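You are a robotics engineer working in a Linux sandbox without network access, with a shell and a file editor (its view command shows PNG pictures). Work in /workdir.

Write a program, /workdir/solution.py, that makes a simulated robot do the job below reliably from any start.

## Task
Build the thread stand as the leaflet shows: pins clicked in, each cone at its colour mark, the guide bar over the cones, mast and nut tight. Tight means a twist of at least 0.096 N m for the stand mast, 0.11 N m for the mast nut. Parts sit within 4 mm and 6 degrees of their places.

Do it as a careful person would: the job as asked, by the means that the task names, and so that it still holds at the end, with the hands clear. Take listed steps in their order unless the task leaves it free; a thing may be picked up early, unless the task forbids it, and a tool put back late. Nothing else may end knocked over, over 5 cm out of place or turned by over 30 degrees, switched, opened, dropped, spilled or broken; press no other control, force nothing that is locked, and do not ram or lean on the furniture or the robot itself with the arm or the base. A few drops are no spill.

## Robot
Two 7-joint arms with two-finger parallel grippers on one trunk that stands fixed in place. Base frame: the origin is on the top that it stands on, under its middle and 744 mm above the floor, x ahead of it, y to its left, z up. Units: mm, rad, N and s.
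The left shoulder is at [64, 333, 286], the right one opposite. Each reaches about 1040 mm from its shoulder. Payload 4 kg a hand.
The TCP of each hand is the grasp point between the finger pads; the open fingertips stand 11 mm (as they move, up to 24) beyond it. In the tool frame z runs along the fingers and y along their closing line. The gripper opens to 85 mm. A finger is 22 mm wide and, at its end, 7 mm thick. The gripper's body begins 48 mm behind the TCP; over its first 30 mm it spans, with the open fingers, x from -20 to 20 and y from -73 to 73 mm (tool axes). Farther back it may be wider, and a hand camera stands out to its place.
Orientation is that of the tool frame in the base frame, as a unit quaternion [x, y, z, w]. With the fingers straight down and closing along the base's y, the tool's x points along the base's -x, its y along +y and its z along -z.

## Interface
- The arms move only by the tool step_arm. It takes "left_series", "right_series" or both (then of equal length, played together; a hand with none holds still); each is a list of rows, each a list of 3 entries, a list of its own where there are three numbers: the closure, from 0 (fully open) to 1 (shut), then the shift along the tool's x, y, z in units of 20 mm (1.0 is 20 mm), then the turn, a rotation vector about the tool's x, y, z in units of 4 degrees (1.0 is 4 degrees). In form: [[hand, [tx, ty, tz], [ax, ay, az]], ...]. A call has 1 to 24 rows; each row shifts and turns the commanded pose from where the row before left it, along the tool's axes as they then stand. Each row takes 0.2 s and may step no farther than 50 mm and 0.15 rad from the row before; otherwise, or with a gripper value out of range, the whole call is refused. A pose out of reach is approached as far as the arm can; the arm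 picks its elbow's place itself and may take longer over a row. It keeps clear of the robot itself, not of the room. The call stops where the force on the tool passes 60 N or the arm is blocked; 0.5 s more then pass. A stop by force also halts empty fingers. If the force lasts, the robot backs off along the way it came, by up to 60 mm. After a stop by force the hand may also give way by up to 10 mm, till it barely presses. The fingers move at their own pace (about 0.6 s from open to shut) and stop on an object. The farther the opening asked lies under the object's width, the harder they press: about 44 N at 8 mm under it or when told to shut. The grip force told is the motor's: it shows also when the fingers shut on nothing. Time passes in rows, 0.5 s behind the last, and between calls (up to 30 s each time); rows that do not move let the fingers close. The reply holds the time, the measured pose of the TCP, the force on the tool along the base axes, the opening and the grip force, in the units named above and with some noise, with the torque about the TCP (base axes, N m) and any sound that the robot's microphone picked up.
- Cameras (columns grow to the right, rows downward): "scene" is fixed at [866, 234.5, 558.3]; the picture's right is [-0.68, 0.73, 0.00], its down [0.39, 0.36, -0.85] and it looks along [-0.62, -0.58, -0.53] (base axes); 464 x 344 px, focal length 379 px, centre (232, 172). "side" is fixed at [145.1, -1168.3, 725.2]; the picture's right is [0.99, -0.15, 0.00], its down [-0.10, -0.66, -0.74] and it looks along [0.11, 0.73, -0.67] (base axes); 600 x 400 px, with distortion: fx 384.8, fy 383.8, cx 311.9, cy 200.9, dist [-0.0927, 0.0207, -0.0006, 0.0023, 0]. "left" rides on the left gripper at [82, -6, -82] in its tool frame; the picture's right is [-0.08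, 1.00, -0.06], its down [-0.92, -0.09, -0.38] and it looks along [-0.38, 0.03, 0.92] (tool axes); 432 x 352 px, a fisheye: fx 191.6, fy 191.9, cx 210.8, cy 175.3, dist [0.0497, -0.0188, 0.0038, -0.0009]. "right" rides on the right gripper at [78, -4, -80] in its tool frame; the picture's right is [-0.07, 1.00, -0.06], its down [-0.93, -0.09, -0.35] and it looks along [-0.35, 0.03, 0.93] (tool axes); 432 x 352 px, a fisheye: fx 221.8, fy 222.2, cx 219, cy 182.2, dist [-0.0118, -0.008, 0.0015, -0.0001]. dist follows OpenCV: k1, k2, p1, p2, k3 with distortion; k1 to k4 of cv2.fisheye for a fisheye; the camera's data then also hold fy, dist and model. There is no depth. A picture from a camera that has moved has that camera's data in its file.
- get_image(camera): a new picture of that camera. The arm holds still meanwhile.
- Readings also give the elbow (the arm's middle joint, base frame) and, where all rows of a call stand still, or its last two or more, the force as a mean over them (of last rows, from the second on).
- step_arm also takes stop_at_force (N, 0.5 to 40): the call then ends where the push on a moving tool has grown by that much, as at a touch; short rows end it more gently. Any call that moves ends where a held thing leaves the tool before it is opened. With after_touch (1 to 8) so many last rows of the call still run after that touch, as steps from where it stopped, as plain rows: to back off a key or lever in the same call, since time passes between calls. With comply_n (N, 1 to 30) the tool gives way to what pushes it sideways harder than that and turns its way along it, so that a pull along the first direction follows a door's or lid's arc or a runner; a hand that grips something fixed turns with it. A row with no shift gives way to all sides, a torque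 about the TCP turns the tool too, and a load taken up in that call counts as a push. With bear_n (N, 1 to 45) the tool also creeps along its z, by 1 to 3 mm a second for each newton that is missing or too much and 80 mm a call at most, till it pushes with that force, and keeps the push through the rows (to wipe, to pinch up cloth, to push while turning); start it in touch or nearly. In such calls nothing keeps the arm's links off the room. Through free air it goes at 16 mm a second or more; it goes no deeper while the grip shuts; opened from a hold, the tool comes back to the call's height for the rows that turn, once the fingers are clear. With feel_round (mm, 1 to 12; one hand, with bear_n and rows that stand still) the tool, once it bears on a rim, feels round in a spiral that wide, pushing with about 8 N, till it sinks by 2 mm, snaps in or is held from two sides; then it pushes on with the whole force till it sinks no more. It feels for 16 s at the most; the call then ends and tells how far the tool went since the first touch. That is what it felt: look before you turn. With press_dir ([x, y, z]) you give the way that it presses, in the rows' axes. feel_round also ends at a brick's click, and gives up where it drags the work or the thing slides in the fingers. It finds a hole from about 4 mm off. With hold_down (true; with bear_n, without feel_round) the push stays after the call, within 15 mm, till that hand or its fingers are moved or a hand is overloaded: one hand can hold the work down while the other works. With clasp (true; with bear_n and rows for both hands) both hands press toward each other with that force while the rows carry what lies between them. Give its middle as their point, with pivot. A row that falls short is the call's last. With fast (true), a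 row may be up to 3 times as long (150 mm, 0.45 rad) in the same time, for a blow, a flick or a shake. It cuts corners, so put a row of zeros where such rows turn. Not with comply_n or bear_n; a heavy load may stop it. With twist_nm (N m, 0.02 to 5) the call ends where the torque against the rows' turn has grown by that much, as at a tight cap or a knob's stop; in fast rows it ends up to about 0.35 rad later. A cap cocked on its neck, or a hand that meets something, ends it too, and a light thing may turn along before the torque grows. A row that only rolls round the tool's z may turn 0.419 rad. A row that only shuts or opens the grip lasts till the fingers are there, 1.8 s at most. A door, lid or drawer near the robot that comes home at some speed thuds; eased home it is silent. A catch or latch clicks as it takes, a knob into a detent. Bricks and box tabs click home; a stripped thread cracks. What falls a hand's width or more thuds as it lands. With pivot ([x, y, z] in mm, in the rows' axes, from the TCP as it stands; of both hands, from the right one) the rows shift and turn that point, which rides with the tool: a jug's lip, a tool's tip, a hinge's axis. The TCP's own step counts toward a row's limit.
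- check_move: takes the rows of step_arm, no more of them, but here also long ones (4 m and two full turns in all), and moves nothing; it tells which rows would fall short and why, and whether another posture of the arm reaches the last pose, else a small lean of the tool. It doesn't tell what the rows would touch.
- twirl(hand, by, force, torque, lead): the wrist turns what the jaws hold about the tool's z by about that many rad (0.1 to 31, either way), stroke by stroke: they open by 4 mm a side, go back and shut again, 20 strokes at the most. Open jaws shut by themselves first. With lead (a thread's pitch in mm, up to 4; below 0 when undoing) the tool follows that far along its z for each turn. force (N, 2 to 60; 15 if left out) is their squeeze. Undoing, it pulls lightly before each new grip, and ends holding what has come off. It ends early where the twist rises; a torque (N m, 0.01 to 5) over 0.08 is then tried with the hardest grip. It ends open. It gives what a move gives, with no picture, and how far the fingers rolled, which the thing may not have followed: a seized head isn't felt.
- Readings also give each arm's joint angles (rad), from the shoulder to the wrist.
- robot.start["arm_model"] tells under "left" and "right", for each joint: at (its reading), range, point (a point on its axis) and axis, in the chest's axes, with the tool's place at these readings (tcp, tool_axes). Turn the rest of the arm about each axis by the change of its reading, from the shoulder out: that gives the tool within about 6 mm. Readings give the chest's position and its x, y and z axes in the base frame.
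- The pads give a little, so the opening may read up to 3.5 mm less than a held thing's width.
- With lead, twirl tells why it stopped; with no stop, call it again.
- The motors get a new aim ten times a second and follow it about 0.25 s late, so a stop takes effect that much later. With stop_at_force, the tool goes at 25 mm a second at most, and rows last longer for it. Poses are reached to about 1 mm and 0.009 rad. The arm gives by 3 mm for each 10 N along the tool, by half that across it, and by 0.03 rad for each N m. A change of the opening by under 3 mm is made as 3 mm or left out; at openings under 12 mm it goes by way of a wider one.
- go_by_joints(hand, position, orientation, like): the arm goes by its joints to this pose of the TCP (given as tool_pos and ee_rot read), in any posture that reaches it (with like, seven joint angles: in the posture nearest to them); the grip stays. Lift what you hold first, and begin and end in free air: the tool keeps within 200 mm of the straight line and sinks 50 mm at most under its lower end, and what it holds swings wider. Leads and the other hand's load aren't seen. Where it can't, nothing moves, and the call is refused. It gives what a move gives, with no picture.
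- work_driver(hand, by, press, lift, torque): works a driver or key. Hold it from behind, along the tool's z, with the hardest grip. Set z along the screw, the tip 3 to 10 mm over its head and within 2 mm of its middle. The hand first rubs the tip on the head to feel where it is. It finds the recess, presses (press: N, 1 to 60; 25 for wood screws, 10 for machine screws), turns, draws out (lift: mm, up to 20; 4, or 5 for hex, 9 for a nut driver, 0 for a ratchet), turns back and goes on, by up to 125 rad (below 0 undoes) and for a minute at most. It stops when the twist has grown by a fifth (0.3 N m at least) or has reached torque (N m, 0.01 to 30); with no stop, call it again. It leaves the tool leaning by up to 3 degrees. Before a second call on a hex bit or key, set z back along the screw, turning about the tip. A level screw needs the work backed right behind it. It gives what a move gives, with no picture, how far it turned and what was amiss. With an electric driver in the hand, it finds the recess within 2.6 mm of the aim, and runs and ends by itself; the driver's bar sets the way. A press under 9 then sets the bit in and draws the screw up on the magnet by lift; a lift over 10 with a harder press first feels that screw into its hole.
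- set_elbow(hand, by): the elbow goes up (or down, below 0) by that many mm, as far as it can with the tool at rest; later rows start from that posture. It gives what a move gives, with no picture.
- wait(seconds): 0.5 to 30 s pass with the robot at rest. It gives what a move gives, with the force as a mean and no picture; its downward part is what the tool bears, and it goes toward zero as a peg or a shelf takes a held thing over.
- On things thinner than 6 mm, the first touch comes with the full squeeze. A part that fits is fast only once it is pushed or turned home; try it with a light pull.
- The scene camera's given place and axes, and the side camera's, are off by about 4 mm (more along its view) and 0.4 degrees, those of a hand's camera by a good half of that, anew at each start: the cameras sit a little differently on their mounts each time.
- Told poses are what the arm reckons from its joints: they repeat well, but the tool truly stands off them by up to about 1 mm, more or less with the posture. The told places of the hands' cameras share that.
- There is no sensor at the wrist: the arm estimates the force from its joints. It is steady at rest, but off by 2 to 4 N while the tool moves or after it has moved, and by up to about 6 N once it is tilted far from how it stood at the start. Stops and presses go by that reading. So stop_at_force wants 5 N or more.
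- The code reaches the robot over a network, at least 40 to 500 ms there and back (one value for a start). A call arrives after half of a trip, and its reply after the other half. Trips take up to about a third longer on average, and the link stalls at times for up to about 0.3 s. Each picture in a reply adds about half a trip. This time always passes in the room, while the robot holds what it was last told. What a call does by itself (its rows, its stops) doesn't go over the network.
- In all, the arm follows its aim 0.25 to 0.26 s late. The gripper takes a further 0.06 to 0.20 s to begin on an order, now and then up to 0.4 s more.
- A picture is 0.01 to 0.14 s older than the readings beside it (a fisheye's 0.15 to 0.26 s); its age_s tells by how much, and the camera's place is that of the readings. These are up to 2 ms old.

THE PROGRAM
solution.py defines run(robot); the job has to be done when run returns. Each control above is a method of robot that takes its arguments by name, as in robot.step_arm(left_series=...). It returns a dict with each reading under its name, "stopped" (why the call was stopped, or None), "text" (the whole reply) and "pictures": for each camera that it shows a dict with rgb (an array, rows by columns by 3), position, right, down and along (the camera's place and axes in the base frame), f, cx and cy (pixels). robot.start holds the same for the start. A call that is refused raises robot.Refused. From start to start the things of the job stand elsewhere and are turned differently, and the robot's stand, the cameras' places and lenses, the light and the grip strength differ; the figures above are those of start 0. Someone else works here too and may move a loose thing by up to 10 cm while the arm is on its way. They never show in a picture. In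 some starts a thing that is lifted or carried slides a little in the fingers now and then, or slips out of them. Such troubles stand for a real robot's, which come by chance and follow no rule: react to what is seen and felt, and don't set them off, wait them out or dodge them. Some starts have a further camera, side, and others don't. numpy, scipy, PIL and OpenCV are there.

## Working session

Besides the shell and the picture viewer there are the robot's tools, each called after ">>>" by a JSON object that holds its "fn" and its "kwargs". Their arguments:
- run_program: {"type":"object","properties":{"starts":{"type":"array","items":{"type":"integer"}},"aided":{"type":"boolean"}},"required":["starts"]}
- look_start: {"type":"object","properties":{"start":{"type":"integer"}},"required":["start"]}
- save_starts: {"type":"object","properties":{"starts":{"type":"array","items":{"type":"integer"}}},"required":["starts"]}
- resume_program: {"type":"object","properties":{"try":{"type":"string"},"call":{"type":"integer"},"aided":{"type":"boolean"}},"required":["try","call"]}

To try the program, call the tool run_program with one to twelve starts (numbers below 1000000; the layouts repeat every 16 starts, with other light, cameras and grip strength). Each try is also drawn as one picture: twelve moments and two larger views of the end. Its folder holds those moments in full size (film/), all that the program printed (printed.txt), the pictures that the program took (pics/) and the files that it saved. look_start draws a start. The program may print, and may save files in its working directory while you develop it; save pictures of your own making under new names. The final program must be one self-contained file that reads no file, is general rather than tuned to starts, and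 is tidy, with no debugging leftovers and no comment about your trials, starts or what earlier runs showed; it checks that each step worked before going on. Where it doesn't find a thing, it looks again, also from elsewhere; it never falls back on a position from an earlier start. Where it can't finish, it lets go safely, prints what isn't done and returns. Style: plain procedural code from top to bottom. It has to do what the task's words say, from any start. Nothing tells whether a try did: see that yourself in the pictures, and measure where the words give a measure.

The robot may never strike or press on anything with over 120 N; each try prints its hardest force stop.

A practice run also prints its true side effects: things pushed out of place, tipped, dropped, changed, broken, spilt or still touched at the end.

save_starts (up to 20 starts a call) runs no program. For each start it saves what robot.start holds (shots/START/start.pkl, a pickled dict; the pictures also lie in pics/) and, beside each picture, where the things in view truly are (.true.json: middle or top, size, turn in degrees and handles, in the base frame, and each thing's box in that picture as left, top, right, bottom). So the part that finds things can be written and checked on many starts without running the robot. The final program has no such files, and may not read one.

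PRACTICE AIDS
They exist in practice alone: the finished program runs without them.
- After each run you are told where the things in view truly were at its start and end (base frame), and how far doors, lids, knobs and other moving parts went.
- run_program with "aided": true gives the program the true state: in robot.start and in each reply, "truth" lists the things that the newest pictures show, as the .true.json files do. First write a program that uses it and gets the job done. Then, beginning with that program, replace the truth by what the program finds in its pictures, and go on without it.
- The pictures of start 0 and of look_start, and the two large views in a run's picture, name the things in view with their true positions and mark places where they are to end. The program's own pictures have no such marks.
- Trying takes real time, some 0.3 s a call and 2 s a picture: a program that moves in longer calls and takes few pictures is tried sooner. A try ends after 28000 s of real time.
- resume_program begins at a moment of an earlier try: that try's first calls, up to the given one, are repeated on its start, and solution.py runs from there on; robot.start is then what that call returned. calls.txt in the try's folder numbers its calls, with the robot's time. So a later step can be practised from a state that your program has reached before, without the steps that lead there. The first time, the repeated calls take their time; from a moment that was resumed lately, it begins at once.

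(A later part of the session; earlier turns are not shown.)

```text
truly, at the end (base frame, mm): thread stand base middle [168.0, -394.0, 12.0], turned 87.0 degrees; felt pad middle [174.0, -273.0, 19.0], turned 11.0 degrees; cone holder middle [162.0, -516.0, 43.0], turned -48.0 degrees; blue thread cone middle [162.0, -515.0, 71.0], turned 152.0 degrees; felt pad middle [163.0, -516.0, 19.0], turned -126.0 degrees; cone holder middle [166.0, -443.0, 43.0], turned 32.0 degrees; white thread cone middle [165.0, -443.0, 71.0], turned -75.0 degrees; felt pad middle [171.0, -345.0, 19.0], turned 151.0 degrees; cone holder middle [174.0, -274.0, 43.0], turned -55.0 degrees; red thread cone middle [171.0, -344.0, 71.0], turned 177.0 degrees; felt pad middle [166.0, -444.0, 19.0], turned -97.0 degrees; cone holder middle [171.0, -345.0, 43.0], turned -147.0 degrees; yellow thread cone middle [173.0, -274.0, 71.0], turned 3.0 degrees; thread guide bar middle [168.0, -394.0, 190.0], turned 99.0 degrees; spool pin middle [163.0, -516.0, 45.0], turned 8.0 degrees; spool pin middle [171.0, -345.0, 45.0], turned 166.0 degrees
Setback with the pin: the pin is not on its seat
Setback with the pad: the pad is not in the fingers
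Setback with the pad: the fingers did not close on the pad
Setback with the pad: the pad is not in the fingers
Setback with the pad: the pad is not in the fingers
fault 12
Setback with the holder: the holder is not in the fingers
fault 13
Setback with the cone: the cone is not in the fingers
Setback with the cone: the cone is not in the fingers
fault 14
Setback with the cone: the cone is not in the fingers
fault 15
Setback with the cone: the cone is not in the fingers
fault 16
Setback with the cone: the cone is not in the fingers
fault 17
Setback with the bar: the bar is not in the fingers
Setback with the bar: the bar is not on its seat
Setback with the bar: no bar for this seat is in sight
Setback with the bar: no bar for this seat is in sight
Setback with the bar: no bar for this seat is in sight
Setback with the bar: no bar for this seat is in sight
Setback with the bar: no bar for this seat is in sight
Setback with the bar: no bar for this seat is in sight
Setback with the bar: no bar for this seat is in sight
Setback with the bar: no bar for this seat is in sight
Setback with the bar: no bar for this seat is in sight
Setback with the bar: no bar for this seat is in sight
Setback with the bar: no bar for this seat is in sight
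Setback with the bar: no bar for this seat is in sight
Not done: the bar could not be fitted. Still to fit: bar, nut.

start 64: the program ran to its end; ended at 1796 s after 1132 calls; force stops 0; side effects: stand holder0 on the floor; picture: runs/018_start64/film.png
truly, at the start (base frame, mm): thread stand base middle [199.0, -378.0, 15.0], turned 79.0 degrees; felt pad middle [210.0, -756.0, 9.0], turned -97.0 degrees; cone holder middle [114.0, -791.0, 25.0], turned -56.0 degrees; blue thread cone middle [389.0, -156.0, 53.0], turned 165.0 degrees; felt pad middle [221.0, -670.0, 9.0], turned -97.0 degrees; cone holder middle [124.0, -735.0, 25.0], turned 39.0 degrees; white thread cone middle [397.0, -74.0, 53.0], turned 42.0 degrees; felt pad middle [292.0, -766.0, 9.0], turned -97.0 degrees; cone holder middle [148.0, -660.0, 25.0], turned -100.0 degrees; red thread cone middle [323.0, -15.0, 53.0], turned 61.0 degrees; felt pad middle [303.0, -681.0, 9.0], turned -97.0 degrees; cone holder middle [132.0, -599.0, 25.0], turned 152.0 degrees; yellow thread cone middle [305.0, -147.0, 53.0], turned -117.0 degrees; thread guide bar middle [333.0, 40.0, 16.0], turned 171.0 degrees; spool pin middle [68.0, -787.0, 51.0], turned 146.0 degrees; spool pin middle [76.0, -726.0, 51.0], turned 17.0 degrees
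truly, at the end (base frame, mm): thread stand base middle [199.0, -378.0, 15.0], turned 79.0 degrees; felt pad middle [221.0, -258.0, 23.0], turned -40.0 degrees; cone holder middle [1341.0, -1041.0, -731.0], turned 148.0 degrees; blue thread cone middle [389.0, -156.0, 53.0], turned 165.0 degrees; felt pad middle [175.0, -499.0, 23.0], turned -10.0 degrees; cone holder middle [175.0, -499.0, 47.0], turned 54.0 degrees; white thread cone middle [397.0, -74.0, 53.0], turned 42.0 degrees; felt pad middle [208.0, -329.0, 23.0], turned 11.0 degrees; cone holder middle [188.0, -427.0, 47.0], turned -49.0 degrees; red thread cone middle [323.0, -15.0, 53.0], turned 61.0 degrees; felt pad middle [189.0, -428.0, 23.0], turned -94.0 degrees; cone holder middle [207.0, -329.0, 47.0], turned -18.0 degrees; yellow thread cone middle [305.0, -147.0, 53.0], turned -117.0 degrees; thread guide bar middle [333.0, 40.0, 16.0], turned 171.0 degrees; spool pin middle [175.0, -499.0, 49.0], turned -165.0 degrees; spool pin middle [189.0, -427.0, 49.0], turned 65.0 degrees
fault 5
Setback with the pad: the pad is not in the fingers
fault 7
Setback with the pad: the pad is not in the fingers
fault 9
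Setback with the holder: the holder is not in the fingers
fault 10
Setback with the holder: the holder is not on its seat
fault 11
Setback with the holder: the holder is not on its seat
fault 12
Setback with the holder: the holder is not in the fingers
Setback with the holder: no grip suits the holder
Setback with the holder: no grip suits the holder
Setback with the holder: no holder for this seat is in sight
Setback with the holder: no holder for this seat is in sight
Setback with the holder: no holder for this seat is in sight
Setback with the holder: no holder for this seat is in sight
Setback with the holder: no holder for this seat is in sight
Setback with the holder: no holder for this seat is in sight
Setback with the holder: no holder for this seat is in sight
Setback with the holder: no holder for this seat is in sight
Setback with the holder: no holder for this seat is in sight
Setback with the holder: no holder for this seat is in sight
Setback with the holder: no holder for this seat is in sight
Not done: the holder could not be fitted. Still to fit: holder, cone, cone, cone, cone, bar, nut.

start 65: the program ran to its end; ended at 1764 s after 1078 calls; force stops 0; side effects: stand holder3 on the floor; picture: runs/018_start65/film.png
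truly, at the start (base frame, mm): thread stand base middle [223.0, -400.0, 13.0], turned 86.0 degrees; felt pad middle [271.0, -756.0, 7.0], turned -90.0 degrees; cone holder middle [202.0, -794.0, 24.0], turned -68.0 degrees; blue thread cone middle [363.0, -108.0, 52.0], turned 142.0 degrees; felt pad middle [270.0, -667.0, 7.0], turned -90.0 degrees; cone holder middle [191.0, -716.0, 24.0], turned 67.0 degrees; white thread cone middle [366.0, -17.0, 52.0], turned 10.0 degrees; felt pad middle [355.0, -755.0, 7.0], turned -90.0 degrees; cone holder middle [199.0, -668.0, 24.0], turned 148.0 degrees; red thread cone middle [272.0, -49.0, 52.0], turned 10.0 degrees; felt pad middle [355.0, -667.0, 7.0], turned -90.0 degrees; cone holder middle [193.0, -607.0, 24.0], turned 75.0 degrees; yellow thread cone middle [285.0, -139.0, 52.0], turned 44.0 degrees; thread guide bar middle [244.0, 27.0, 15.0], turned -167.0 degrees; spool pin middle [153.0, -805.0, 50.0], turned -179.0 degrees; spool pin middle [132.0, -744.0, 50.0], turned 0.0 degrees
truly, at the end (base frame, mm): thread stand base middle [223.0, -400.0, 13.0], turned 86.0 degrees; felt pad middle [233.0, -275.0, 21.0], turned 61.0 degrees; cone holder middle [219.0, -450.0, 46.0], turned -132.0 degrees; blue thread cone middle [363.0, -108.0, 52.0], turned 142.0 degrees; felt pad middle [213.0, -526.0, 21.0], turned -60.0 degrees; cone holder middle [214.0, -526.0, 46.0], turned 98.0 degrees; white thread cone middle [366.0, -17.0, 52.0], turned 10.0 degrees; felt pad middle [227.0, -349.0, 21.0], turned 159.0 degrees; cone holder middle [226.0, -350.0, 46.0], turned -103.0 degrees; red thread cone middle [272.0, -49.0, 52.0], turned 10.0 degrees; felt pad middle [220.0, -451.0, 21.0], turned -2.0 degrees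; cone holder middle [700.0, -398.0, -733.0], turned 77.0 degrees; yellow thread cone middle [285.0, -139.0, 52.0], turned 44.0 degrees; thread guide bar middle [244.0, 27.0, 15.0], turned -167.0 degrees; spool pin middle [214.0, -525.0, 48.0], turned -153.0 degrees; spool pin middle [232.0, -275.0, 48.0], turned 86.0 degrees
fault 5
Setback with the pad: the pad is not in the fingers
Setback with the pad: the pad is not in the fingers
Setback with the pad: the pad is not in the fingers
Setback with the pad: the pad is not in the fingers
Setback with the pad: the pad is not in the fingers
fault 7
Setback with the pad: the pad is not on its seat
Setback with the pad: the pad is not in the fingers
fault 9
Setback with the holder: the holder is not in the fingers
Setback with the holder: the holder is not in the fingers
fault 10
Setback with the holder: the holder is not in the fingers
fault 11
Setback with the holder: no holder for this seat is in sight
Setback with the holder: no holder for this seat is in sight
Setback with the holder: no holder for this seat is in sight
Setback with the holder: no holder for this seat is in sight
Setback with the holder: no holder for this seat is in sight
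Setback with the holder: no holder for this seat is in sight
Setback with the holder: no holder for this seat is in sight
Setback with the holder: no holder for this seat is in sight
Setback with the holder: no holder for this seat is in sight
Setback with the holder: no holder for this seat is in sight
Setback with the holder: no holder for this seat is in sight
Setback with the holder: no holder for this seat is in sight
Setback with the holder: no holder for this seat is in sight
Setback with the holder: no holder for this seat is in sight
Not done: the holder could not be fitted. Still to fit: holder, cone, cone, cone, cone, bar, nut.

start 66: the program ran to its end; ended at 2101 s after 1252 calls; force stops 0; side effects: none; picture: runs/018_start66/film.png
truly, at the start (base frame, mm): thread stand base middle [187.0, -379.0, 12.0], turned 85.0 degrees; felt pad middle [224.0, -755.0, 6.0], turned -97.0 degrees; cone holder middle [169.0, -802.0, 22.0], turned -99.0 degrees; blue thread cone middle [325.0, -149.0, 50.0], turned -99.0 degrees; felt pad middle [235.0, -669.0, 6.0], turned -97.0 degrees; cone holder middle [145.0, -738.0, 22.0], turned 75.0 degrees; white thread cone middle [252.0, -46.0, 50.0], turned -53.0 degrees; felt pad middle [306.0, -765.0, 6.0], turned -97.0 degrees; cone holder middle [160.0, -662.0, 22.0], turned 12.0 degrees; red thread cone middle [319.0, -51.0, 50.0], turned -175.0 degrees; felt pad middle [317.0, -679.0, 6.0], turned -97.0 degrees; cone holder middle [142.0, -615.0, 22.0], turned 103.0 degrees; yellow thread cone middle [247.0, -121.0, 50.0], turned 164.0 degrees; thread guide bar middle [265.0, 44.0, 14.0], turned -8.0 degrees; spool pin middle [110.0, -792.0, 48.0], turned -118.0 degrees; spool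 pin middle [111.0, -724.0, 48.0], turned 146.0 degrees
truly, at the end (base frame, mm): thread stand base middle [181.0, -331.0, 12.0], turned 86.0 degrees; felt pad middle [190.0, -208.0, 20.0], turned 59.0 degrees; cone holder middle [185.0, -281.0, 44.0], turned 17.0 degrees; blue thread cone middle [172.0, -453.0, 72.0], turned 102.0 degrees; felt pad middle [172.0, -454.0, 20.0], turned -108.0 degrees; cone holder middle [172.0, -453.0, 44.0], turned 66.0 degrees; white thread cone middle [176.0, -380.0, 72.0], turned 119.0 degrees; felt pad middle [185.0, -281.0, 20.0], turned -22.0 degrees; cone holder middle [177.0, -380.0, 44.0], turned 38.0 degrees; red thread cone middle [184.0, -282.0, 72.0], turned -127.0 degrees; felt pad middle [177.0, -380.0, 20.0], turned -103.0 degrees; cone holder middle [190.0, -208.0, 44.0], turned -159.0 degrees; yellow thread cone middle [189.0, -209.0, 72.0], turned 131.0 degrees; thread guide bar middle [181.0, -331.0, 193.0], turned 147.0 degrees; spool pin middle [185.0, -281.0, 46.0], turned -2.0 degrees; spool pin middle [190.0, -208.0, 46.0], turned -99.0 degrees
Setback with the pad: the pad is not in the fingers
fault 12
Setback with the holder: the holder is not in the fingers
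fault 13
Setback with the cone: the cone is not in the fingers
fault 14
Setback with the cone: the cone is not in the fingers
fault 15
Setback with the cone: the cone is not in the fingers
fault 16
Setback with the cone: the cone is not in the fingers
Setback with the cone: no grip suits the cone
solution.py:1406: RuntimeWarning: invalid value encountered in arcsin
  log("plan", kind, plan["cost"], "lean", np.degrees(np.arcsin(axes[:, 0] @ part["axes"][:, 2])), "tilt", part_tilt(part), plan["to_seat"], plan["goal"]["origin"] - job["base"]["origin"])  # DEV
fault 17
Setback with the bar: the bar is not in the fingers
Setback with the bar: the bar is not on its seat
Setback with the bar: no bar for this seat is in sight
Setback with the bar: no bar for this seat is in sight
Setback with the bar: no bar for this seat is in sight
Setback with the bar: no bar for this seat is in sight
Setback with the bar: no bar for this seat is in sight
Setback with the bar: no bar for this seat is in sight
Setback with the bar: no bar for this seat is in sight
Setback with the bar: no bar for this seat is in sight
Setback with the bar: no bar for this seat is in sight
Setback with the bar: no bar for this seat is in sight
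Setback with the bar: no bar for this seat is in sight
Not done: the bar could not be fitted. Still to fit: bar, nut.

start 67: the program ran to its end; ended at 1701 s after 1110 calls; force stops 0; side effects: none; picture: runs/018_start67/film.png
truly, at the start (base frame, mm): thread stand base middle [213.0, -370.0, 12.0], turned 78.0 degrees; felt pad middle [206.0, -754.0, 6.0], turned -97.0 degrees; cone holder middle [101.0, -798.0, 22.0], turned -152.0 degrees; blue thread cone middle [373.0, -178.0, 49.0], turned -104.0 degrees; felt pad middle [217.0, -669.0, 6.0], turned -97.0 degrees; cone holder middle [127.0, -729.0, 22.0], turned -68.0 degrees; white thread cone middle [360.0, -62.0, 49.0], turned 66.0 degrees; felt pad middle [287.0, -764.0, 6.0], turned -97.0 degrees; cone holder middle [116.0, -677.0, 22.0], turned -124.0 degrees; red thread cone middle [275.0, -162.0, 49.0], turned -118.0 degrees; felt pad middle [298.0, -679.0, 6.0], turned -97.0 degrees; cone holder middle [127.0, -613.0, 22.0], turned 143.0 degrees; yellow thread cone middle [297.0, -69.0, 49.0], turned 61.0 degrees; thread guide bar middle [291.0, 4.0, 13.0], turned -5.0 degrees; spool pin middle [66.0, -785.0, 47.0], turned 21.0 degrees; spool pin middle [74.0, -725.0, 47.0], turned -98.0 degrees
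truly, at the end (base frame, mm): thread stand base middle [213.0, -370.0, 12.0], turned 78.0 degrees; felt pad middle [237.0, -251.0, 19.0], turned -15.0 degrees; cone holder middle [202.0, -418.0, 43.0], turned 171.0 degrees; blue thread cone middle [373.0, -178.0, 49.0], turned -104.0 degrees; felt pad middle [188.0, -489.0, 19.0], turned 179.0 degrees; cone holder middle [188.0, -488.0, 43.0], turned 87.0 degrees; white thread cone middle [203.0, -417.0, 71.0], turned -33.0 degrees; felt pad middle [222.0, -322.0, 19.0], turned -17.0 degrees; cone holder middle [237.0, -250.0, 43.0], turned 57.0 degrees; red thread cone middle [222.0, -322.0, 71.0], turned 100.0 degrees; felt pad middle [203.0, -418.0, 19.0], turned -96.0 degrees; cone holder middle [222.0, -322.0, 43.0], turned 86.0 degrees; yellow thread cone middle [297.0, -69.0, 49.0], turned 61.0 degrees; thread guide bar middle [291.0, 4.0, 13.0], turned -5.0 degrees; spool pin middle [188.0, -489.0, 45.0], turned 53.0 degrees; spool pin middle [202.0, -418.0, 45.0], turned -50.0 degrees
fault 5
Setback with the pad: the pad is not in the fingers
Setback with the pad: the pad slid in the fingers
Setback with the pad: the pad is not in the fingers
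Setback with the pad: the pad is not in the fingers
Setback with the pad: the pad is not in the fingers
Setback with the pad: the pad is not in the fingers
Setback with the pad: the pad is not in the fingers
Setback with the pad: the pad is not in the fingers
fault 7
Setback with the pad: the pad is not on its seat
fault 9
Setback with the holder: the holder is not in the fingers
fault 10
Setback with the holder: the holder is not in the fingers
Setback with the holder: the holder is not where it was
fault 11
fault 12
Setback with the holder: the holder is not in the fingers
fault 13
fault 14
Setback with the cone: the cone is not on its seat
Not done: dev end. Still to fit: cone, cone, bar, nut.

start 68: the program ran to its end; ended at 1223 s after 591 calls; force stops 0; side effects: none; picture: runs/018_start68/film.png
truly, at the start (base frame, mm): thread stand base middle [197.0, 309.0, 16.0], turned 98.0 degrees; felt pad middle [289.0, -53.0, 11.0], turned -80.0 degrees; cone holder middle [254.0, -105.0, 26.0], turned -92.0 degrees; blue thread cone middle [272.0, 536.0, 53.0], turned -169.0 degrees; felt pad middle [274.0, 29.0, 11.0], turned -80.0 degrees; cone holder middle [236.0, -37.0, 26.0], turned 111.0 degrees; white thread cone middle [205.0, 621.0, 53.0], turned -174.0 degrees; felt pad middle [368.0, -39.0, 11.0], turned -80.0 degrees; cone holder middle [212.0, 17.0, 26.0], turned 28.0 degrees; red thread cone middle [282.0, 601.0, 53.0], turned -21.0 degrees; felt pad middle [353.0, 44.0, 11.0], turned -80.0 degrees; cone holder middle [210.0, 63.0, 26.0], turned -86.0 degrees; yellow thread cone middle [212.0, 552.0, 53.0], turned -140.0 degrees; thread guide bar middle [191.0, 696.0, 18.0], turned -4.0 degrees; spool pin middle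 [167.0, -124.0, 51.0], turned -143.0 degrees; spool pin middle [156.0, -65.0, 51.0], turned 30.0 degrees
truly, at the end (base frame, mm): thread stand base middle [197.0, 309.0, 16.0], turned 98.0 degrees; felt pad middle [289.0, -53.0, 11.0], turned -80.0 degrees; cone holder middle [254.0, -105.0, 26.0], turned -92.0 degrees; blue thread cone middle [272.0, 536.0, 53.0], turned -169.0 degrees; felt pad middle [274.0, 29.0, 11.0], turned -80.0 degrees; cone holder middle [236.0, -37.0, 26.0], turned 111.0 degrees; white thread cone middle [205.0, 621.0, 53.0], turned -174.0 degrees; felt pad middle [368.0, -39.0, 11.0], turned -80.0 degrees; cone holder middle [212.0, 17.0, 26.0], turned 28.0 degrees; red thread cone middle [282.0, 601.0, 53.0], turned -21.0 degrees; felt pad middle [353.0, 44.0, 11.0], turned -80.0 degrees; cone holder middle [210.0, 63.0, 26.0], turned -86.0 degrees; yellow thread cone middle [212.0, 552.0, 53.0], turned -140.0 degrees; thread guide bar middle [191.0, 696.0, 18.0], turned -4.0 degrees; spool pin middle [190.0, 357.0, 49.0], turned 1.0 degrees; spool pin middle [204.0, 260.0, 49.0], turned 68.0 degrees
fault 1
Setback with the pin: the pin is not in the fingers
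fault 2
Setback with the pin: the pin is not in the fingers
fault 3
Setback with the pin: the pin is not in the fingers
Setback with the pin: no pin for this seat is in sight
Setback with the pin: no pin for this seat is in sight
Setback with the pin: no pin for this seat is in sight
Setback with the pin: no pin for this seat is in sight
Setback with the pin: no pin for this seat is in sight
Setback with the pin: no pin for this seat is in sight
Setback with the pin: no pin for this seat is in sight
Setback with the pin: no pin for this seat is in sight
Setback with the pin: no pin for this seat is in sight
Setback with the pin: no pin for this seat is in sight
Setback with the pin: no pin for this seat is in sight
Setback with the pin: no pin for this seat is in sight
Setback with the pin: no pin for this seat is in sight
Setback with the pin: no pin for this seat is in sight
Not done: the pin could not be fitted. Still to fit: pin, pad, pad, pad, pad, holder, holder, holder, holder, cone, cone, cone, cone, bar, nut.

start 69: the program ran to its end; ended at 1404 s after 960 calls; force stops 0; side effects: none; picture: runs/018_start69/film.png
truly, at the start (base frame, mm): thread stand base middle [201.0, -376.0, 11.0], turned 80.0 degrees; felt pad middle [172.0, -735.0, 5.0], turned -103.0 degrees; cone holder middle [83.0, -754.0, 21.0], turned 179.0 degrees; blue thread cone middle [295.0, -118.0, 49.0], turned 78.0 degrees; felt pad middle [192.0, -649.0, 5.0], turned -103.0 degrees; cone holder middle [104.0, -714.0, 21.0], turned -93.0 degrees; white thread cone middle [313.0, -8.0, 49.0], turned 97.0 degrees; felt pad middle [255.0, -754.0, 5.0], turned -103.0 degrees; cone holder middle [127.0, -632.0, 21.0], turned -59.0 degrees; red thread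 cone middle [408.0, -38.0, 49.0], turned 13.0 degrees; felt pad middle [274.0, -668.0, 5.0], turned -103.0 degrees; cone holder middle [121.0, -579.0, 21.0], turned 179.0 degrees; yellow thread cone middle [375.0, -125.0, 49.0], turned -47.0 degrees; thread guide bar middle [342.0, 49.0, 12.0], turned 159.0 degrees; spool pin middle [6.0, -742.0, 47.0], turned 179.0 degrees; spool pin middle [62.0, -685.0, 47.0], turned 147.0 degrees
truly, at the end (base frame, mm): thread stand base middle [201.0, -376.0, 11.0], turned 80.0 degrees; felt pad middle [223.0, -253.0, 19.0], turned -29.0 degrees; cone holder middle [209.0, -327.0, 44.0], turned -34.0 degrees; blue thread cone middle [178.0, -499.0, 72.0], turned -27.0 degrees; felt pad middle [178.0, -500.0, 19.0], turned -99.0 degrees; cone holder middle [179.0, -499.0, 44.0], turned -65.0 degrees; white thread cone middle [192.0, -426.0, 72.0], turned -80.0 degrees; felt pad middle [209.0, -326.0, 19.0], turned -20.0 degrees; cone holder middle [191.0, -425.0, 44.0], turned -31.0 degrees; red thread cone middle [210.0, -327.0, 72.0], turned -51.0 degrees; felt pad middle [192.0, -426.0, 19.0], turned -115.0 degrees; cone holder middle [221.0, -253.0, 44.0], turned -136.0 degrees; yellow thread cone middle [222.0, -254.0, 72.0], turned -126.0 degrees; thread guide bar middle [200.0, -376.0, 195.0], turned -78.0 degrees; spool pin middle [222.0, -253.0, 45.0], turned -80.0 degrees; spool pin middle [191.0, -426.0, 45.0], turned -178.0 degrees
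fault 12
Setback with the holder: the holder is not in the fingers
fault 13
Setback with the cone: the cone is not in the fingers
fault 14
Setback with the cone: the cone is not in the fingers
fault 15
fault 16
Setback with the cone: the cone is not in the fingers
fault 17
Setback with the bar: the bar is not in the fingers
Setback with the bar: the bar is not on its seat
Setback with the bar: no bar for this seat is in sight
Setback with the bar: no bar for this seat is in sight
Setback with the bar: no bar for this seat is in sight
Setback with the bar: no bar for this seat is in sight
Setback with the bar: no bar for this seat is in sight
Setback with the bar: no bar for this seat is in sight
Setback with the bar: no bar for this seat is in sight
Setback with the bar: no bar for this seat is in sight
Setback with the bar: no bar for this seat is in sight
Setback with the bar: no bar for this seat is in sight
Setback with the bar: no bar for this seat is in sight
Setback with the bar: no bar for this seat is in sight
Not done: the bar could not be fitted. Still to fit: bar, nut.

start 70: the program ran to its end; ended at 1297 s after 907 calls; force stops 0; side effects: stand nut on the floor; picture: runs/018_start70/film.png
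truly, at the start (base frame, mm): thread stand base middle [222.0, 341.0, 10.0], turned 100.0 degrees; felt pad middle [311.0, -3.0, 4.0], turned -78.0 degrees; cone holder middle [264.0, -43.0, 20.0], turned 11.0 degrees; blue thread cone middle [303.0, 633.0, 47.0], turned 46.0 degrees; felt pad middle [293.0, 80.0, 4.0], turned -78.0 degrees; cone holder middle [222.0, -19.0, 20.0], turned -145.0 degrees; white thread cone middle [188.0, 710.0, 47.0], turned -64.0 degrees; felt pad middle [390.0, 14.0, 4.0], turned -78.0 degrees; cone holder middle [214.0, 63.0, 20.0], turned -28.0 degrees; red thread cone middle [287.0, 696.0, 47.0], turned 101.0 degrees; felt pad middle [372.0, 97.0, 4.0], turned -78.0 degrees; cone holder middle [228.0, 128.0, 20.0], turned -175.0 degrees; yellow thread cone middle [210.0, 617.0, 47.0], turned 110.0 degrees; thread guide bar middle [167.0, 768.0, 11.0], turned -169.0 degrees; spool pin middle [210.0, -72.0, 45.0], turned -53.0 degrees; spool pin middle [157.0, -16.0, 45.0], turned -149.0 degrees
truly, at the end (base frame, mm): thread stand base middle [222.0, 341.0, 10.0], turned 100.0 degrees; felt pad middle [200.0, 459.0, 18.0], turned 63.0 degrees; cone holder middle [231.0, 293.0, 41.0], turned 37.0 degrees; blue thread cone middle [244.0, 224.0, 69.0], turned -34.0 degrees; felt pad middle [243.0, 223.0, 18.0], turned -86.0 degrees; cone holder middle [200.0, 459.0, 41.0], turned -118.0 degrees; white thread cone middle [232.0, 294.0, 69.0], turned -174.0 degrees; felt pad middle [213.0, 389.0, 18.0], turned 36.0 degrees; cone holder middle [243.0, 223.0, 41.0], turned -48.0 degrees; red thread cone middle [215.0, 390.0, 69.0], turned 107.0 degrees; felt pad middle [231.0, 294.0, 18.0], turned -73.0 degrees; cone holder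 middle [214.0, 389.0, 41.0], turned -57.0 degrees; yellow thread cone middle [199.0, 458.0, 69.0], turned -143.0 degrees; thread guide bar middle [222.0, 342.0, 186.0], turned 100.0 degrees; spool pin middle [200.0, 459.0, 43.0], turned 62.0 degrees; spool pin middle [231.0, 293.0, 43.0], turned -93.0 degrees
fault 14
fault 16
Setback with the cone: the cone is not on its seat
Setback with the bar: the bar slid in the fingers
fault 17
fault 18
Setback with the nut: the nut is not in the fingers
Setback with the nut: no nut for this seat is in sight
Setback with the nut: no nut for this seat is in sight
Setback with the nut: no nut for this seat is in sight
Setback with the nut: no nut for this seat is in sight
Setback with the nut: no nut for this seat is in sight
Setback with the nut: no nut for this seat is in sight
Setback with the nut: no nut for this seat is in sight
Setback with the nut: no nut for this seat is in sight
Setback with the nut: no nut for this seat is in sight
Setback with the nut: no nut for this seat is in sight
Setback with the nut: no nut for this seat is in sight
Setback with the nut: no nut for this seat is in sight
Setback with the nut: no nut for this seat is in sight
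Not done: the nut could not be fitted. Still to fit: nut.

start 71: the program ran to its end; ended at 1165 s after 576 calls; force stops 0; side effects: none; picture: runs/018_start71/film.png
truly, at the start (base frame, mm): thread stand base middle [248.0, 299.0, 10.0], turned 96.0 degrees; felt pad middle [339.0, -41.0, 4.0], turned -76.0 degrees; cone holder middle [272.0, -89.0, 20.0], turned 79.0 degrees; blue thread cone middle [263.0, 557.0, 48.0], turned -77.0 degrees; felt pad middle [318.0, 43.0, 4.0], turned -76.0 degrees; cone holder middle [274.0, -38.0, 20.0], turned 103.0 degrees; white thread cone middle [246.0, 629.0, 48.0], turned -119.0 degrees; felt pad middle [419.0, -21.0, 4.0], turned -76.0 degrees; cone holder middle [240.0, -6.0, 20.0], turned 85.0 degrees; red thread cone middle [168.0, 539.0, 48.0], turned -74.0 degrees; felt pad middle [398.0, 63.0, 4.0], turned -76.0 degrees; cone holder middle [246.0, 87.0, 20.0], turned 154.0 degrees; yellow thread cone middle [142.0, 600.0, 48.0], turned 99.0 degrees; thread guide bar middle [122.0, 683.0, 9.0], turned 1.0 degrees; spool pin middle [220.0, -121.0, 45.0], turned 140.0 degrees; spool pin middle [205.0, -62.0, 45.0], turned 23.0 degrees
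truly, at the end (base frame, mm): thread stand base middle [248.0, 300.0, 10.0], turned 96.0 degrees; felt pad middle [339.0, -41.0, 4.0], turned -76.0 degrees; cone holder middle [272.0, -89.0, 20.0], turned 79.0 degrees; blue thread cone middle [263.0, 557.0, 48.0], turned -77.0 degrees; felt pad middle [321.0, 43.0, 4.0], turned -77.0 degrees; cone holder middle [274.0, -38.0, 20.0], turned 103.0 degrees; white thread cone middle [246.0, 629.0, 48.0], turned -119.0 degrees; felt pad middle [419.0, -21.0, 4.0], turned -76.0 degrees; cone holder middle [240.0, -6.0, 20.0], turned 85.0 degrees; red thread cone middle [168.0, 539.0, 48.0], turned -74.0 degrees; felt pad middle [398.0, 63.0, 4.0], turned -76.0 degrees; cone holder middle [219.0, 52.0, 20.0], turned 144.0 degrees; yellow thread cone middle [142.0, 600.0, 48.0], turned 99.0 degrees; thread guide bar middle [122.0, 683.0, 9.0], turned 1.0 degrees; spool pin middle [254.0, 250.0, 43.0], turned 177.0 degrees; spool pin middle [332.0, 195.0, -3.0], turned -178.0 degrees
fault 0
Setback with the mast: the mast is not in the fingers
fault 1
Setback with the pin: the pin is not in the fingers
fault 2
Setback with the pin: the pin is not in the fingers
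Setback with the pin: no pin for this seat is in sight
Setback with the pin: no pin for this seat is in sight
Setback with the pin: no pin for this seat is in sight
Setback with the pin: no pin for this seat is in sight
Setback with the pin: no pin for this seat is in sight
Setback with the pin: no pin for this seat is in sight
Setback with the pin: no pin for this seat is in sight
Setback with the pin: no pin for this seat is in sight
Setback with the pin: no pin for this seat is in sight
Setback with the pin: no pin for this seat is in sight
Setback with the pin: no pin for this seat is in sight
Setback with the pin: no pin for this seat is in sight
Setback with the pin: no pin for this seat is in sight
Setback with the pin: no pin for this seat is in sight
Not done: the pin could not be fitted. Still to fit: pin, pin, pad, pad, pad, pad, holder, holder, holder, holder, cone, cone, cone, cone, bar, nut.
```

```bash
cd /workdir; sed -n '1~12p' /tmp/mem.txt | head -12; pkill -f 'seq 1 200'; cat dev/sb.py; for s in 62 63 64 65 66 67 69 70; do echo "-- $s"; awk '/===== pad/{p=1} /===== holder/{p=0} p' runs/018_start$s/log.txt | grep -E "^(=====|plan|gap|floor|SETBACK|FAULT)" | cut -c1-70 | awk '{printf "%s", ($1=="====="? "\n":" | ") $0}' | sed 's/===== pad//; s/plan pad//; s/SETBACK the pad is not in the fingers/LOST/; s/  */ /g' | cut -c1-170; echo; done
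```

```text
19:53:30 Mem: 3984 329 3516 13 367 3655 81
19:59:31 Mem: 3984 2359 1443 13 413 1625 131
20:05:31 Mem: 3984 2436 1376 13 407 1548 131
20:11:31 Mem: 3984 2327 1403 13 492 1657 127
20:17:32 Mem: 3984 2157 1567 13 500 1827 118
20:23:32 Mem: 3984 1760 1959 13 506 2224 111
20:29:33 Mem: 3984 1069 2681 13 475 2914 99
20:35:33 Mem: 3984 814 2998 13 413 3169 91
20:41:33 Mem: 3984 614 3356 13 255 3370 84
20:47:33 Mem: 3984 387 3612 13 216 3596 81
import sys,re
# sb.py 017/53 [from-step-label] [n]: only the steps with setbacks, compact
name=sys.argv[1].replace('/','_start');n=int(sys.argv[3]) if len(sys.argv)>3 else 60
t=open(f'/workdir/runs/{name}/log.txt').read()
out=[]
blocks=t.split('===== ')[1:]
for i,b in enumerate(blocks):
    if 'SETBACK' in b or 'search' in b or 'FAULT' in b or not b.split('\n')[0].endswith(' 0'):
        for l in ('== '+b).split('\n'):
            if not l or l.startswith(('   .','travel','  wall','off','depth','pressed')): continue
            if l.startswith('stand') and float(l.split()[1])>.45: continue
            if l.startswith('  view'): out[-1]+=' v'+l.split()[1];continue
            l=re.sub(r'array|\(|\)','',l);l=re.sub(r'\.(?=[,\]])','',l);l=re.sub(r' +',' ',l).replace('[ ','[').replace(', ',',')
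            if l.startswith('search'): l=re.sub(r'\.\d+(?=[ \]])','',l)[:118]
            out.append(l[:150] if not l.startswith('exam') else l[:l.rindex('[')])
s=sys.argv[2] if len(sys.argv)>2 else ''
k=next(i for i,l in enumerate(out) if l.startswith('== '+s))
print('\n'.join(out[k:k+n]))
-- 62

 -52.0 0 | 41.16 lean -8.0 tilt 0.0 True [-10.28 -51.08 73.14] | floor [ 0.05 -0.32 -2.98] | gap 54.1 54.1 17.5
 52.0 0 | 44.37 lean -16.0 tilt 0.0 True [10.37 51.06 73.14] | floor [-0.06 0.22 -3.2 ] | gap 54.1 54.1 17.5
 -128.0 0 | 36.62 lean 0.0 tilt 0.0 True [ -25.26 -125.74 73.14] | floor [ 0.05 -0.3 -3.18] | gap 54.1 54.1 17.1
 128.0 0 | 43.95 lean -8.0 tilt 0.0 True [ 25.48 125.69 73.14] | floor [-0.02 0.2 -3.06] | gap 54.1 54.1 17.2 | LOST
 128.0 1 | 38.93 lean -8.0 tilt 0.0 True [ 25.48 125.69 73.14] | floor [ 0.36 -1.15 -3.13] | gap 53.1 54.1 14.4 | LOST
 128.0 2 | 39.77 lean -8.0 tilt 0.0 True [ 25.48 125.69 73.14] | floor [-0.08 -0.77 -3.29] | gap 51.5 54.1 7.7 | LOST
 128.0 3 | 42.81 lean -8.0 tilt 0.0 True [ 25.48 125.69 73.14] | floor [ 0.45 -0.39 -3. ] | gap 52.1 54.1 8.7 | LOST
 128.0 4 | 44.23 lean -8.0 tilt 0.0 True [ 25.48 125.69 73.14] | floor [-0.12 0.02 -3.07] | gap 51.5 54.1 7.8 | LOST
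 128.0 5 | 49.85 lean -8.0 tilt 0.0 True [ 25.48 125.69 73.14] | floor [ 0.17 0.22 -3.17] | gap 52.8 54.1 13.6 | LOST
 128.0 6 | 56.88 lean 0.0 tilt 0.0 True [ 25.48 125.69 73.14] | floor [-0.66 -0.94 -3.69] | gap 53.1 54.1 15.0 | LOST
 128.0 7 | 113.42 lean -24.0 tilt 0.0 True [ 25.48 125.69 73.14] | floor [ 0.43 -0.42 -3.79] | gap 50.5 54.1 6.2 | LOST
 128.0 8 | 63.97 lean 0.0 tilt 0.0 True [ 25.48 125.69 73.14] | floor [ 0.55 -0.51 -3.6 ] | gap 53.5 54.1 16.8 | LOST
 128.0 9 | 123.37 lean 0.0 tilt 0.0 True [ 25.48 125.69 73.14] | floor [ 0.47 -0.8 -3.67] | gap 54.1 54.1 17.1 | LOST
 128.0 10 | 106.78 lean 0.0 tilt 0.0 True [ 25.48 125.69 73.14] | floor [ 0.29 -0.63 -3.55] | gap 51.5 54.1 8.6

-- 63

 -52.0 0 | 43.87 lean -24.0 tilt 0.0 True [ -2.39 -49.44 69.48] | floor [ 0.1 0.02 -2.26] | gap 51.1 51.4 18.1
 52.0 0 | 47.9 lean -32.0 tilt 0.0 True [ 2.5 49.43 69.48] | floor [-0.08 0.39 -2.02] | gap 51.1 51.4 19.0 | LOST
 52.0 1 | 47.9 lean -32.0 tilt 0.0 True [ 2.5 49.43 69.48] | floor [-0.08 -0.41 -2.43] | gap 45.6 51.4 0.2 | SETBACK the fingers did not close on the pad
 52.0 2 | 48.33 lean -32.0 tilt 0.0 True [ 2.5 49.43 69.48] | floor [-0.07 0.01 -2.19] | gap 49.2 51.4 12.1 | LOST
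 52.0 3 | 51.32 lean -32.0 tilt 0.0 True [ 2.5 49.43 69.48] | floor [ 0.28 0.63 -2.87] | gap 49.6 51.4 15.6 | LOST
 52.0 4 | 75.63 lean -24.0 tilt 10.07 True [ 2.5 49.43 69.48] | floor [ 0.12 0.27 -1.54] | gap 47.7 51.4 3.8
 -128.0 0 | 36.7 lean 0.0 tilt 0.0 True [ -5.85 -121.69 69.48] | floor [-0.12 -0.3 -2.18] | gap 51.1 51.4 18.8
 128.0 0 | 43.98 lean -24.0 tilt 0.0 True [ 5.8 121.7 69.48] | floor [-0.62 0.23 -2.1 ] | gap 51.1 51.4 18.8

-- 64

 -52.0 0 | 44.23 lean -24.0 tilt 0.0 True [ -9.53 -48.94 69.99] | floor [ 0.22 -0.45 -3.38] | gap 52.0 51.77 16.2 | FAULT (5, 'carry') (0.28, 106) | LOST
 -52.0 1 | 54.15 lean -8.0 tilt 0.0 True [ -9.53 -48.94 69.99] | floor [ 0.74 0.24 -3.11] | gap 52.0 51.77 17.8
 52.0 0 | 44.78 lean -24.0 tilt 0.0 True [ 9.6 48.92 69.99] | floor [ 0.16 -0.05 -3.38] | gap 52.0 51.77 17.4
 -128.0 0 | 38.96 lean -8.0 tilt 0.0 True [ -23.7 -120.42 69.99] | floor [-0.14 -0.65 -3.58] | gap 52.0 51.77 17.3 | FAULT (7, 'carry') (0.4, 0) | LOST
 -128.0 1 | 41.55 lean -8.0 tilt 0.0 True [ -23.7 -120.42 69.99] | floor [-0.2 0.19 -3.28] | gap 52.0 51.77 17.9
 128.0 0 | 39.05 lean -8.0 tilt 0.0 True [ 23.66 120.42 69.99] | floor [ 0.02 -0.81 -3.29] | gap 52.0 51.77 17.9

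-- 65

 -52.0 0 | 41.81 lean -8.0 tilt 0.0 True [ -3.6 -50.85 71.56] | floor [ 0.17 -0.49 -3.02] | gap 52.9 52.93 19.5 | FAULT (5, 'carry') (0.72, 0) | LOST
 -52.0 1 | 44.87 lean -8.0 tilt 0.0 True [ -3.6 -50.85 71.56] | floor [ 1.1 0.15 -3.19] | gap 52.9 52.93 20.1
 52.0 0 | 45.2 lean -16.0 tilt 0.0 True [ 3.66 50.84 71.56] | floor [-0.09 -0.6 -2.77] | gap 52.9 52.93 19.3 | LOST
 52.0 1 | 45.31 lean -16.0 tilt 0.0 True [ 3.66 50.84 71.56] | floor [-0.05 -0.78 -2.69] | gap 49.6 52.93 7.1 | LOST
 52.0 2 | 50.12 lean -16.0 tilt 0.0 True [ 3.66 50.84 71.56] | floor [ 0.54 0.52 -2.8 ] | gap 48.8 52.93 1.6 | LOST
 52.0 3 | 45.16 lean -16.0 tilt 0.0 True [ 3.66 50.84 71.56] | floor [ 0.39 -0.36 -2.77] | gap 50.8 52.93 9.2 | LOST
 52.0 4 | 46.77 lean -16.0 tilt 0.0 True [ 3.66 50.84 71.56] | floor [ 0.28 -0.19 -2.71] | gap 49.1 52.93 3.5
 -128.0 0 | 36.58 lean 0.0 tilt 0.0 True [ -8.8 -125.17 71.56] | floor [ 0.15 0.21 -2.92] | gap 52.9 52.93 19.5 | FAULT (7, 'carry') (0.51, 137) | SETBACK the pad is not 
 -128.0 1 | 49.32 lean -8.0 tilt 24.71 True [ -9. -125.15 71.56] | floor [-0.26 -0.14 0.34] | gap 48.5 52.93 0.3 | LOST
 -128.0 2 | 37.51 lean 0.0 tilt 0.0 True [ -9. -125.15 71.56] | floor [ 0.83 -0.1 -3.33] | gap 52.0 52.93 16.3
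 128.0 0 | 41.49 lean -8.0 tilt 0.0 True [ 8.95 125.16 71.56] | floor [ 0.04 -0.5 -3. ] | gap 52.9 52.93 19.2

-- 66

 -52.0 0 | 44.01 lean -24.0 tilt 0.0 True [ -4.6 -49.97 70.45] | floor [ 0.09 -0.13 -2.25] | gap 51.9 52.11 14.4
 52.0 0 | 45.0 lean -24.0 tilt 0.0 True [ 4.68 49.96 70.45] | floor [-0.74 0.21 -2.56] | gap 51.9 52.11 15.6 | LOST
 52.0 1 | 56.69 lean -16.0 tilt 0.0 True [ 4.68 49.96 70.45] | floor [-0.05 0.84 -3.49] | gap 50.8 52.11 8.9
 -128.0 0 | 36.57 lean 0.0 tilt 0.0 True [ -11.35 -123. 70.45] | floor [-0.15 -0.37 -2.82] | gap 51.9 52.11 15.0
 128.0 0 | 43.43 lean -16.0 tilt 0.0 True [ 11.38 123. 70.45] | floor [ 0.26 -0.36 -2.83] | gap 51.9 52.11 15.0

-- 67

 -52.0 0 | 42.81 lean -8.0 tilt 0.0 True [-10.1 -48.34 69.32] | floor [-0.22 -0.63 -3.32] | gap 51.2 51.28 32.1 | FAULT (5, 'carry') (0.14, 94) | LOST
 -52.0 1 | 60.52 lean -16.0 tilt 13.06 True [-10.1 -48.34 69.32] | floor [ 0.35 0.36 -1.71] | gap 51.2 51.28 27.6 | SETBACK the pad slid in the fingers
 -52.0 2
 52.0 0 | 44.64 lean -24.0 tilt 0.0 True [10.18 48.32 69.32] | floor [ 0.51 -0.06 -3.11] | gap 51.2 51.28 31.6
 -128.0 0 | 38.99 lean -8.0 tilt 0.0 True [ -25. -118.95 69.32] | floor [ 1.11 -0.53 -3.11] | gap 51.2 51.28 31.8 | LOST
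 -128.0 1 | 38.95 lean -8.0 tilt 0.0 True [ -25. -118.95 69.32] | floor [-0.29 0.03 -3.1 ] | gap 50.5 51.28 23.7 | LOST
 -128.0 2 | 39.59 lean -8.0 tilt 0.0 True [ -25. -118.95 69.32] | floor [-0.3 -1.1 -2.95] | gap 47.5 51.28 12.8 | LOST
 -128.0 3 | 42.28 lean -8.0 tilt 0.0 True [ -25. -118.95 69.32] | floor [-0.65 0.5 -2.78] | gap 48.8 51.28 17.4 | LOST
 -128.0 4 | 44.09 lean -8.0 tilt 0.0 True [ -25. -118.95 69.32] | floor [-0.44 -0.09 -2.58] | gap 48.0 51.28 14.4 | LOST
 -128.0 5 | 51.5 lean 0.0 tilt 0.0 True [ -25. -118.95 69.32] | floor [-0.52 -0.79 -2.85] | gap 48.8 51.28 16.1 | LOST
 -128.0 6 | 39.22 lean -8.0 tilt 0.0 True [ -25. -118.95 69.32] | floor [-0.03 -1.21 -3.07] | gap 50.5 51.28 24.2 | FAULT (7, 'carry') (0.34, 154) | SETBACK the pad is no
 -128.0 7 | 39.79 lean -8.0 tilt 0.0 True [ -24.93 -118.97 69.32] | floor [-0.1 -0.42 -2.74] | gap 48.8 51.28 15.7
 128.0 0 | 39.07 lean -8.0 tilt 0.0 True [ 24.98 118.96 69.32] | floor [ 0.61 0.37 -3.1 ] | gap 51.2 51.28 31.6

-- 69

 -52.0 0 | 44.29 lean -24.0 tilt 0.0 True [ -8.58 -50.2 71.5 ] | floor [-0.13 -0.72 -3.01] | gap 52.8 52.89 22.5
 52.0 0 | 44.73 lean -16.0 tilt 0.0 True [ 8.71 50.18 71.5 ] | floor [ 0.13 0.19 -3.48] | gap 53.3 52.89 22.4
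 -128.0 0 | 36.55 lean 0.0 tilt 0.0 True [ -21.17 -123.56 71.5 ] | floor [ 0.51 0.39 -3.81] | gap 52.8 52.89 21.6
 128.0 0 | 39.04 lean -8.0 tilt 0.0 True [ 21.19 123.56 71.5 ] | floor [ 0.58 -0.6 -3.58] | gap 53.3 52.89 22.4

-- 70

 -52.0 0 | 43.14 lean -8.0 tilt 0.0 True [ 8.76 -48.06 68.57] | floor [ 0.42 -0.17 -2.24] | gap 50.4 50.73 14.0
 52.0 0 | 44.81 lean -24.0 tilt 0.0 True [-8.67 48.07 68.57] | floor [ 0.25 0.19 -1.91] | gap 50.4 50.73 16.1
 -128.0 0 | 36.6 lean 0.0 tilt 0.0 True [ 21.45 -118.31 68.57] | floor [ 0.08 -0.58 -2.22] | gap 50.4 50.73 15.5
 128.0 0 | 40.88 lean -8.0 tilt 0.0 True [-21.39 118.32 68.57] | floor [-0.08 -0.05 -2.12] | gap 50.4 50.73 16.0
```

```bash
cd /workdir; show(){ awk -v k="===== pad $2" 'index($0,k)==1{p=1;next} /^=====/{p=0} p' runs/018_start$1/log.txt | awk '/^floor/{p=1} p' | cut -c1-190 | head -$3; echo; }; show 62 "128.0 0" 14; show 63 "52.0 0" 14; show 65 "52.0 0" 14;  show 66 "52.0 0" 14; show 67 "-128.0 0" 14
```

```text
floor [-0.02  0.2  -3.06]
   . 625.8 r [224.0, -780.1, 23.5] F [-1.6, -0.9, 2.4] g 64.4 0.1 q [-1.1  0.8  0.   1.8  0.2  0.6  1.7]
   . 626.8 r [224.0, -780.2, 23.6] F [-1.6, -0.9, 2.5] g 54.1 17.2 q [-1.1  0.8  0.   1.8  0.2  0.6  1.7]
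gap 54.1 54.1 17.2
   . 627.8 r [224.1, -780.9, 54.0] F [-0.8, 0.1, 2.2] g 54.1 17.0 q [-1.1  0.7  0.   1.8  0.2  0.6  1.7]
travel [ 234.86 -285.69  148.2 ] top 74.0 100 3
   . 628.6 r [224.2, -780.7, 74.0] F [-0.1, -0.5, -0.1] g 54.1 17.4 q [-1.1  0.7  0.   1.8  0.2  0.7  1.7]
   . 630.4 r [282.0, -685.8, 96.1] F [-1.0, 0.0, 2.1] g 49.5 0.0 q [-0.9  0.5  0.   1.9  0.2  0.7  1.5] stopped (right hand): the held thing left the tool
SETBACK the pad is not in the fingers
   . 631.5 r [281.2, -687.0, 146.4] F [-0.2, -0.2, 0.7] g 49.5 0.1 q [-0.9  0.4  0.   1.9  0.2  0.8  1.5]

floor [-0.08  0.39 -2.02]
   . 743.9 r [354.6, -763.0, 26.6] F [-1.0, 0.8, -1.2] g 61.6 0.1 q [-0.9  1.2  0.   0.8  0.1  1.7  0.2]
   . 745.1 r [354.5, -762.9, 26.2] F [-0.9, 0.8, -1.2] g 51.1 19.0 q [-0.9  1.2  0.   0.8  0.1  1.7  0.2]
gap 51.1 51.4 19.0
   . 746.3 r [354.8, -763.3, 55.0] F [0.1, -0.1, -0.1] g 51.1 19.1 q [-0.9  1.2  0.   0.8  0.1  1.7  0.2]
travel [ 171.83 -343.5   144.28] top 75.0 100 4
   . 747.8 r [354.2, -763.3, 74.7] F [-1.4, 0.7, -0.8] g 46.7 0.0 q [-0.9  1.2  0.   0.8  0.1  1.8  0.2] stopped in row 1 (right hand): the held thing left the tool
SETBACK the pad is not in the fingers
   . 749.0 r [354.5, -763.3, 124.7] F [-0.8, -0.3, -2.0] g 46.7 0.1 q [-0.9  1.1  0.   0.7  0.1  1.8  0.2]

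floor [-0.09 -0.6  -2.77]
   . 654.4 r [353.4, -754.9, 26.5] F [0.2, -0.6, 0.2] g 63.6 0.1 q [-0.9  1.   0.   1.2  0.   1.2  0.2]
   . 655.7 r [353.3, -754.8, 26.2] F [0.1, -0.3, 0.3] g 52.9 19.3 q [-0.9  1.   0.   1.2  0.   1.2  0.2]
gap 52.9 52.93 19.3
   . 656.8 r [353.3, -754.2, 55.7] F [-0.1, -0.4, -0.3] g 52.9 19.6 q [-0.9  0.9  0.   1.2  0.   1.2  0.2]
travel [ 226.19 -349.87  148.05] top 235.7 100 3
   . 659.1 r [353.4, -754.4, 235.4] F [-0.7, -0.3, -0.4] g 52.9 20.1 q [-0.9  0.8  0.1  1.   0.   1.7  0.2]
   . 661.8 r [335.9, -523.0, 268.7] F [0.0, 0.3, 2.0] g 48.5 0.0 q [-0.5  0.3  0.   1.7  0.1  1.4  0.4] stopped (right hand): the held thing left the tool
SETBACK the pad is not in the fingers
   . 662.9 r [336.1, -523.0, 319.1] F [1.0, -0.1, -0.7] g 48.5 0.1 q [-0.5  0.3  0.   1.6  0.1  1.6  0.4]

floor [-0.74  0.21 -2.56]
   . 612.8 r [303.4, -762.1, 26.7] F [-0.8, -1.7, -0.9] g 62.4 0.1 q [-1.   1.1  0.   1.1  0.   1.4  0.1]
   . 613.9 r [303.4, -762.0, 27.0] F [-0.3, -1.4, -0.9] g 51.9 15.6 q [-1.   1.1  0.   1.1  0.   1.4  0.1]
gap 51.9 52.11 15.6
   . 615.0 r [303.9, -762.2, 56.0] F [-2.4, -1.8, -1.0] g 51.9 15.5 q [-1.   1.   0.   1.1  0.   1.4  0.1]
travel [ 190.46 -330.68  146.8 ] top 236.0 100 4
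   . 617.5 r [304.1, -761.8, 236.2] F [0.0, -0.9, 0.5] g 51.7 15.4 q [-1.   0.8  0.1  0.9  0.   1.8  0.1]
   . 620.4 r [272.8, -544.3, 266.2] F [-0.6, -1.9, 1.4] g 51.7 15.2 q [-0.6  0.3  0.   1.7  0.1  1.5  0.3]
   . 622.6 r [291.0, -399.8, 266.8] F [-0.3, 0.3, 0.7] g 46.3 0.0 q [-0.1  0.2  0.   1.9  0.2  1.5  0.3] stopped (right hand): the held thing left the tool
SETBACK the pad is not in the fingers
   . 623.7 r [291.7, -400.6, 317.4] F [0.4, 0.7, 0.8] g 46.3 0.1 q [-0.1  0.1  0.   1.8  0.1  1.6  0.3]

floor [ 1.11 -0.53 -3.11]
   . 673.4 r [218.9, -670.5, 24.1] F [1.8, 1.7, 0.7] g 61.5 0.0 q [-1.1  0.7  0.   2.   0.   0.6  0.2]
   . 674.6 r [218.9, -670.7, 24.2] F [1.9, 1.7, 0.7] g 51.2 31.8 q [-1.1  0.7  0.   2.   0.   0.6  0.2]
gap 51.2 51.28 31.8
   . 675.8 r [218.3, -669.9, 54.7] F [0.9, 1.1, -2.8] g 51.2 31.3 q [-1.1  0.6  0.   1.9  0.   0.7  0.2]
travel [ 189.25 -490.58  142.19] top 74.7 100 2
   . 676.6 r [218.0, -670.5, 73.4] F [1.7, 0.8, -2.0] g 46.0 0.1 q [-1.1  0.6  0.   1.9  0.   0.8  0.2] stopped in row 1 (right hand): the held thing left the tool
SETBACK the pad is not in the fingers
   . 677.8 r [217.9, -670.6, 124.3] F [-0.7, 1.7, -2.5] g 46.0 0.1 q [-1.1  0.5  0.   1.9  0.   0.9  0.2]
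```

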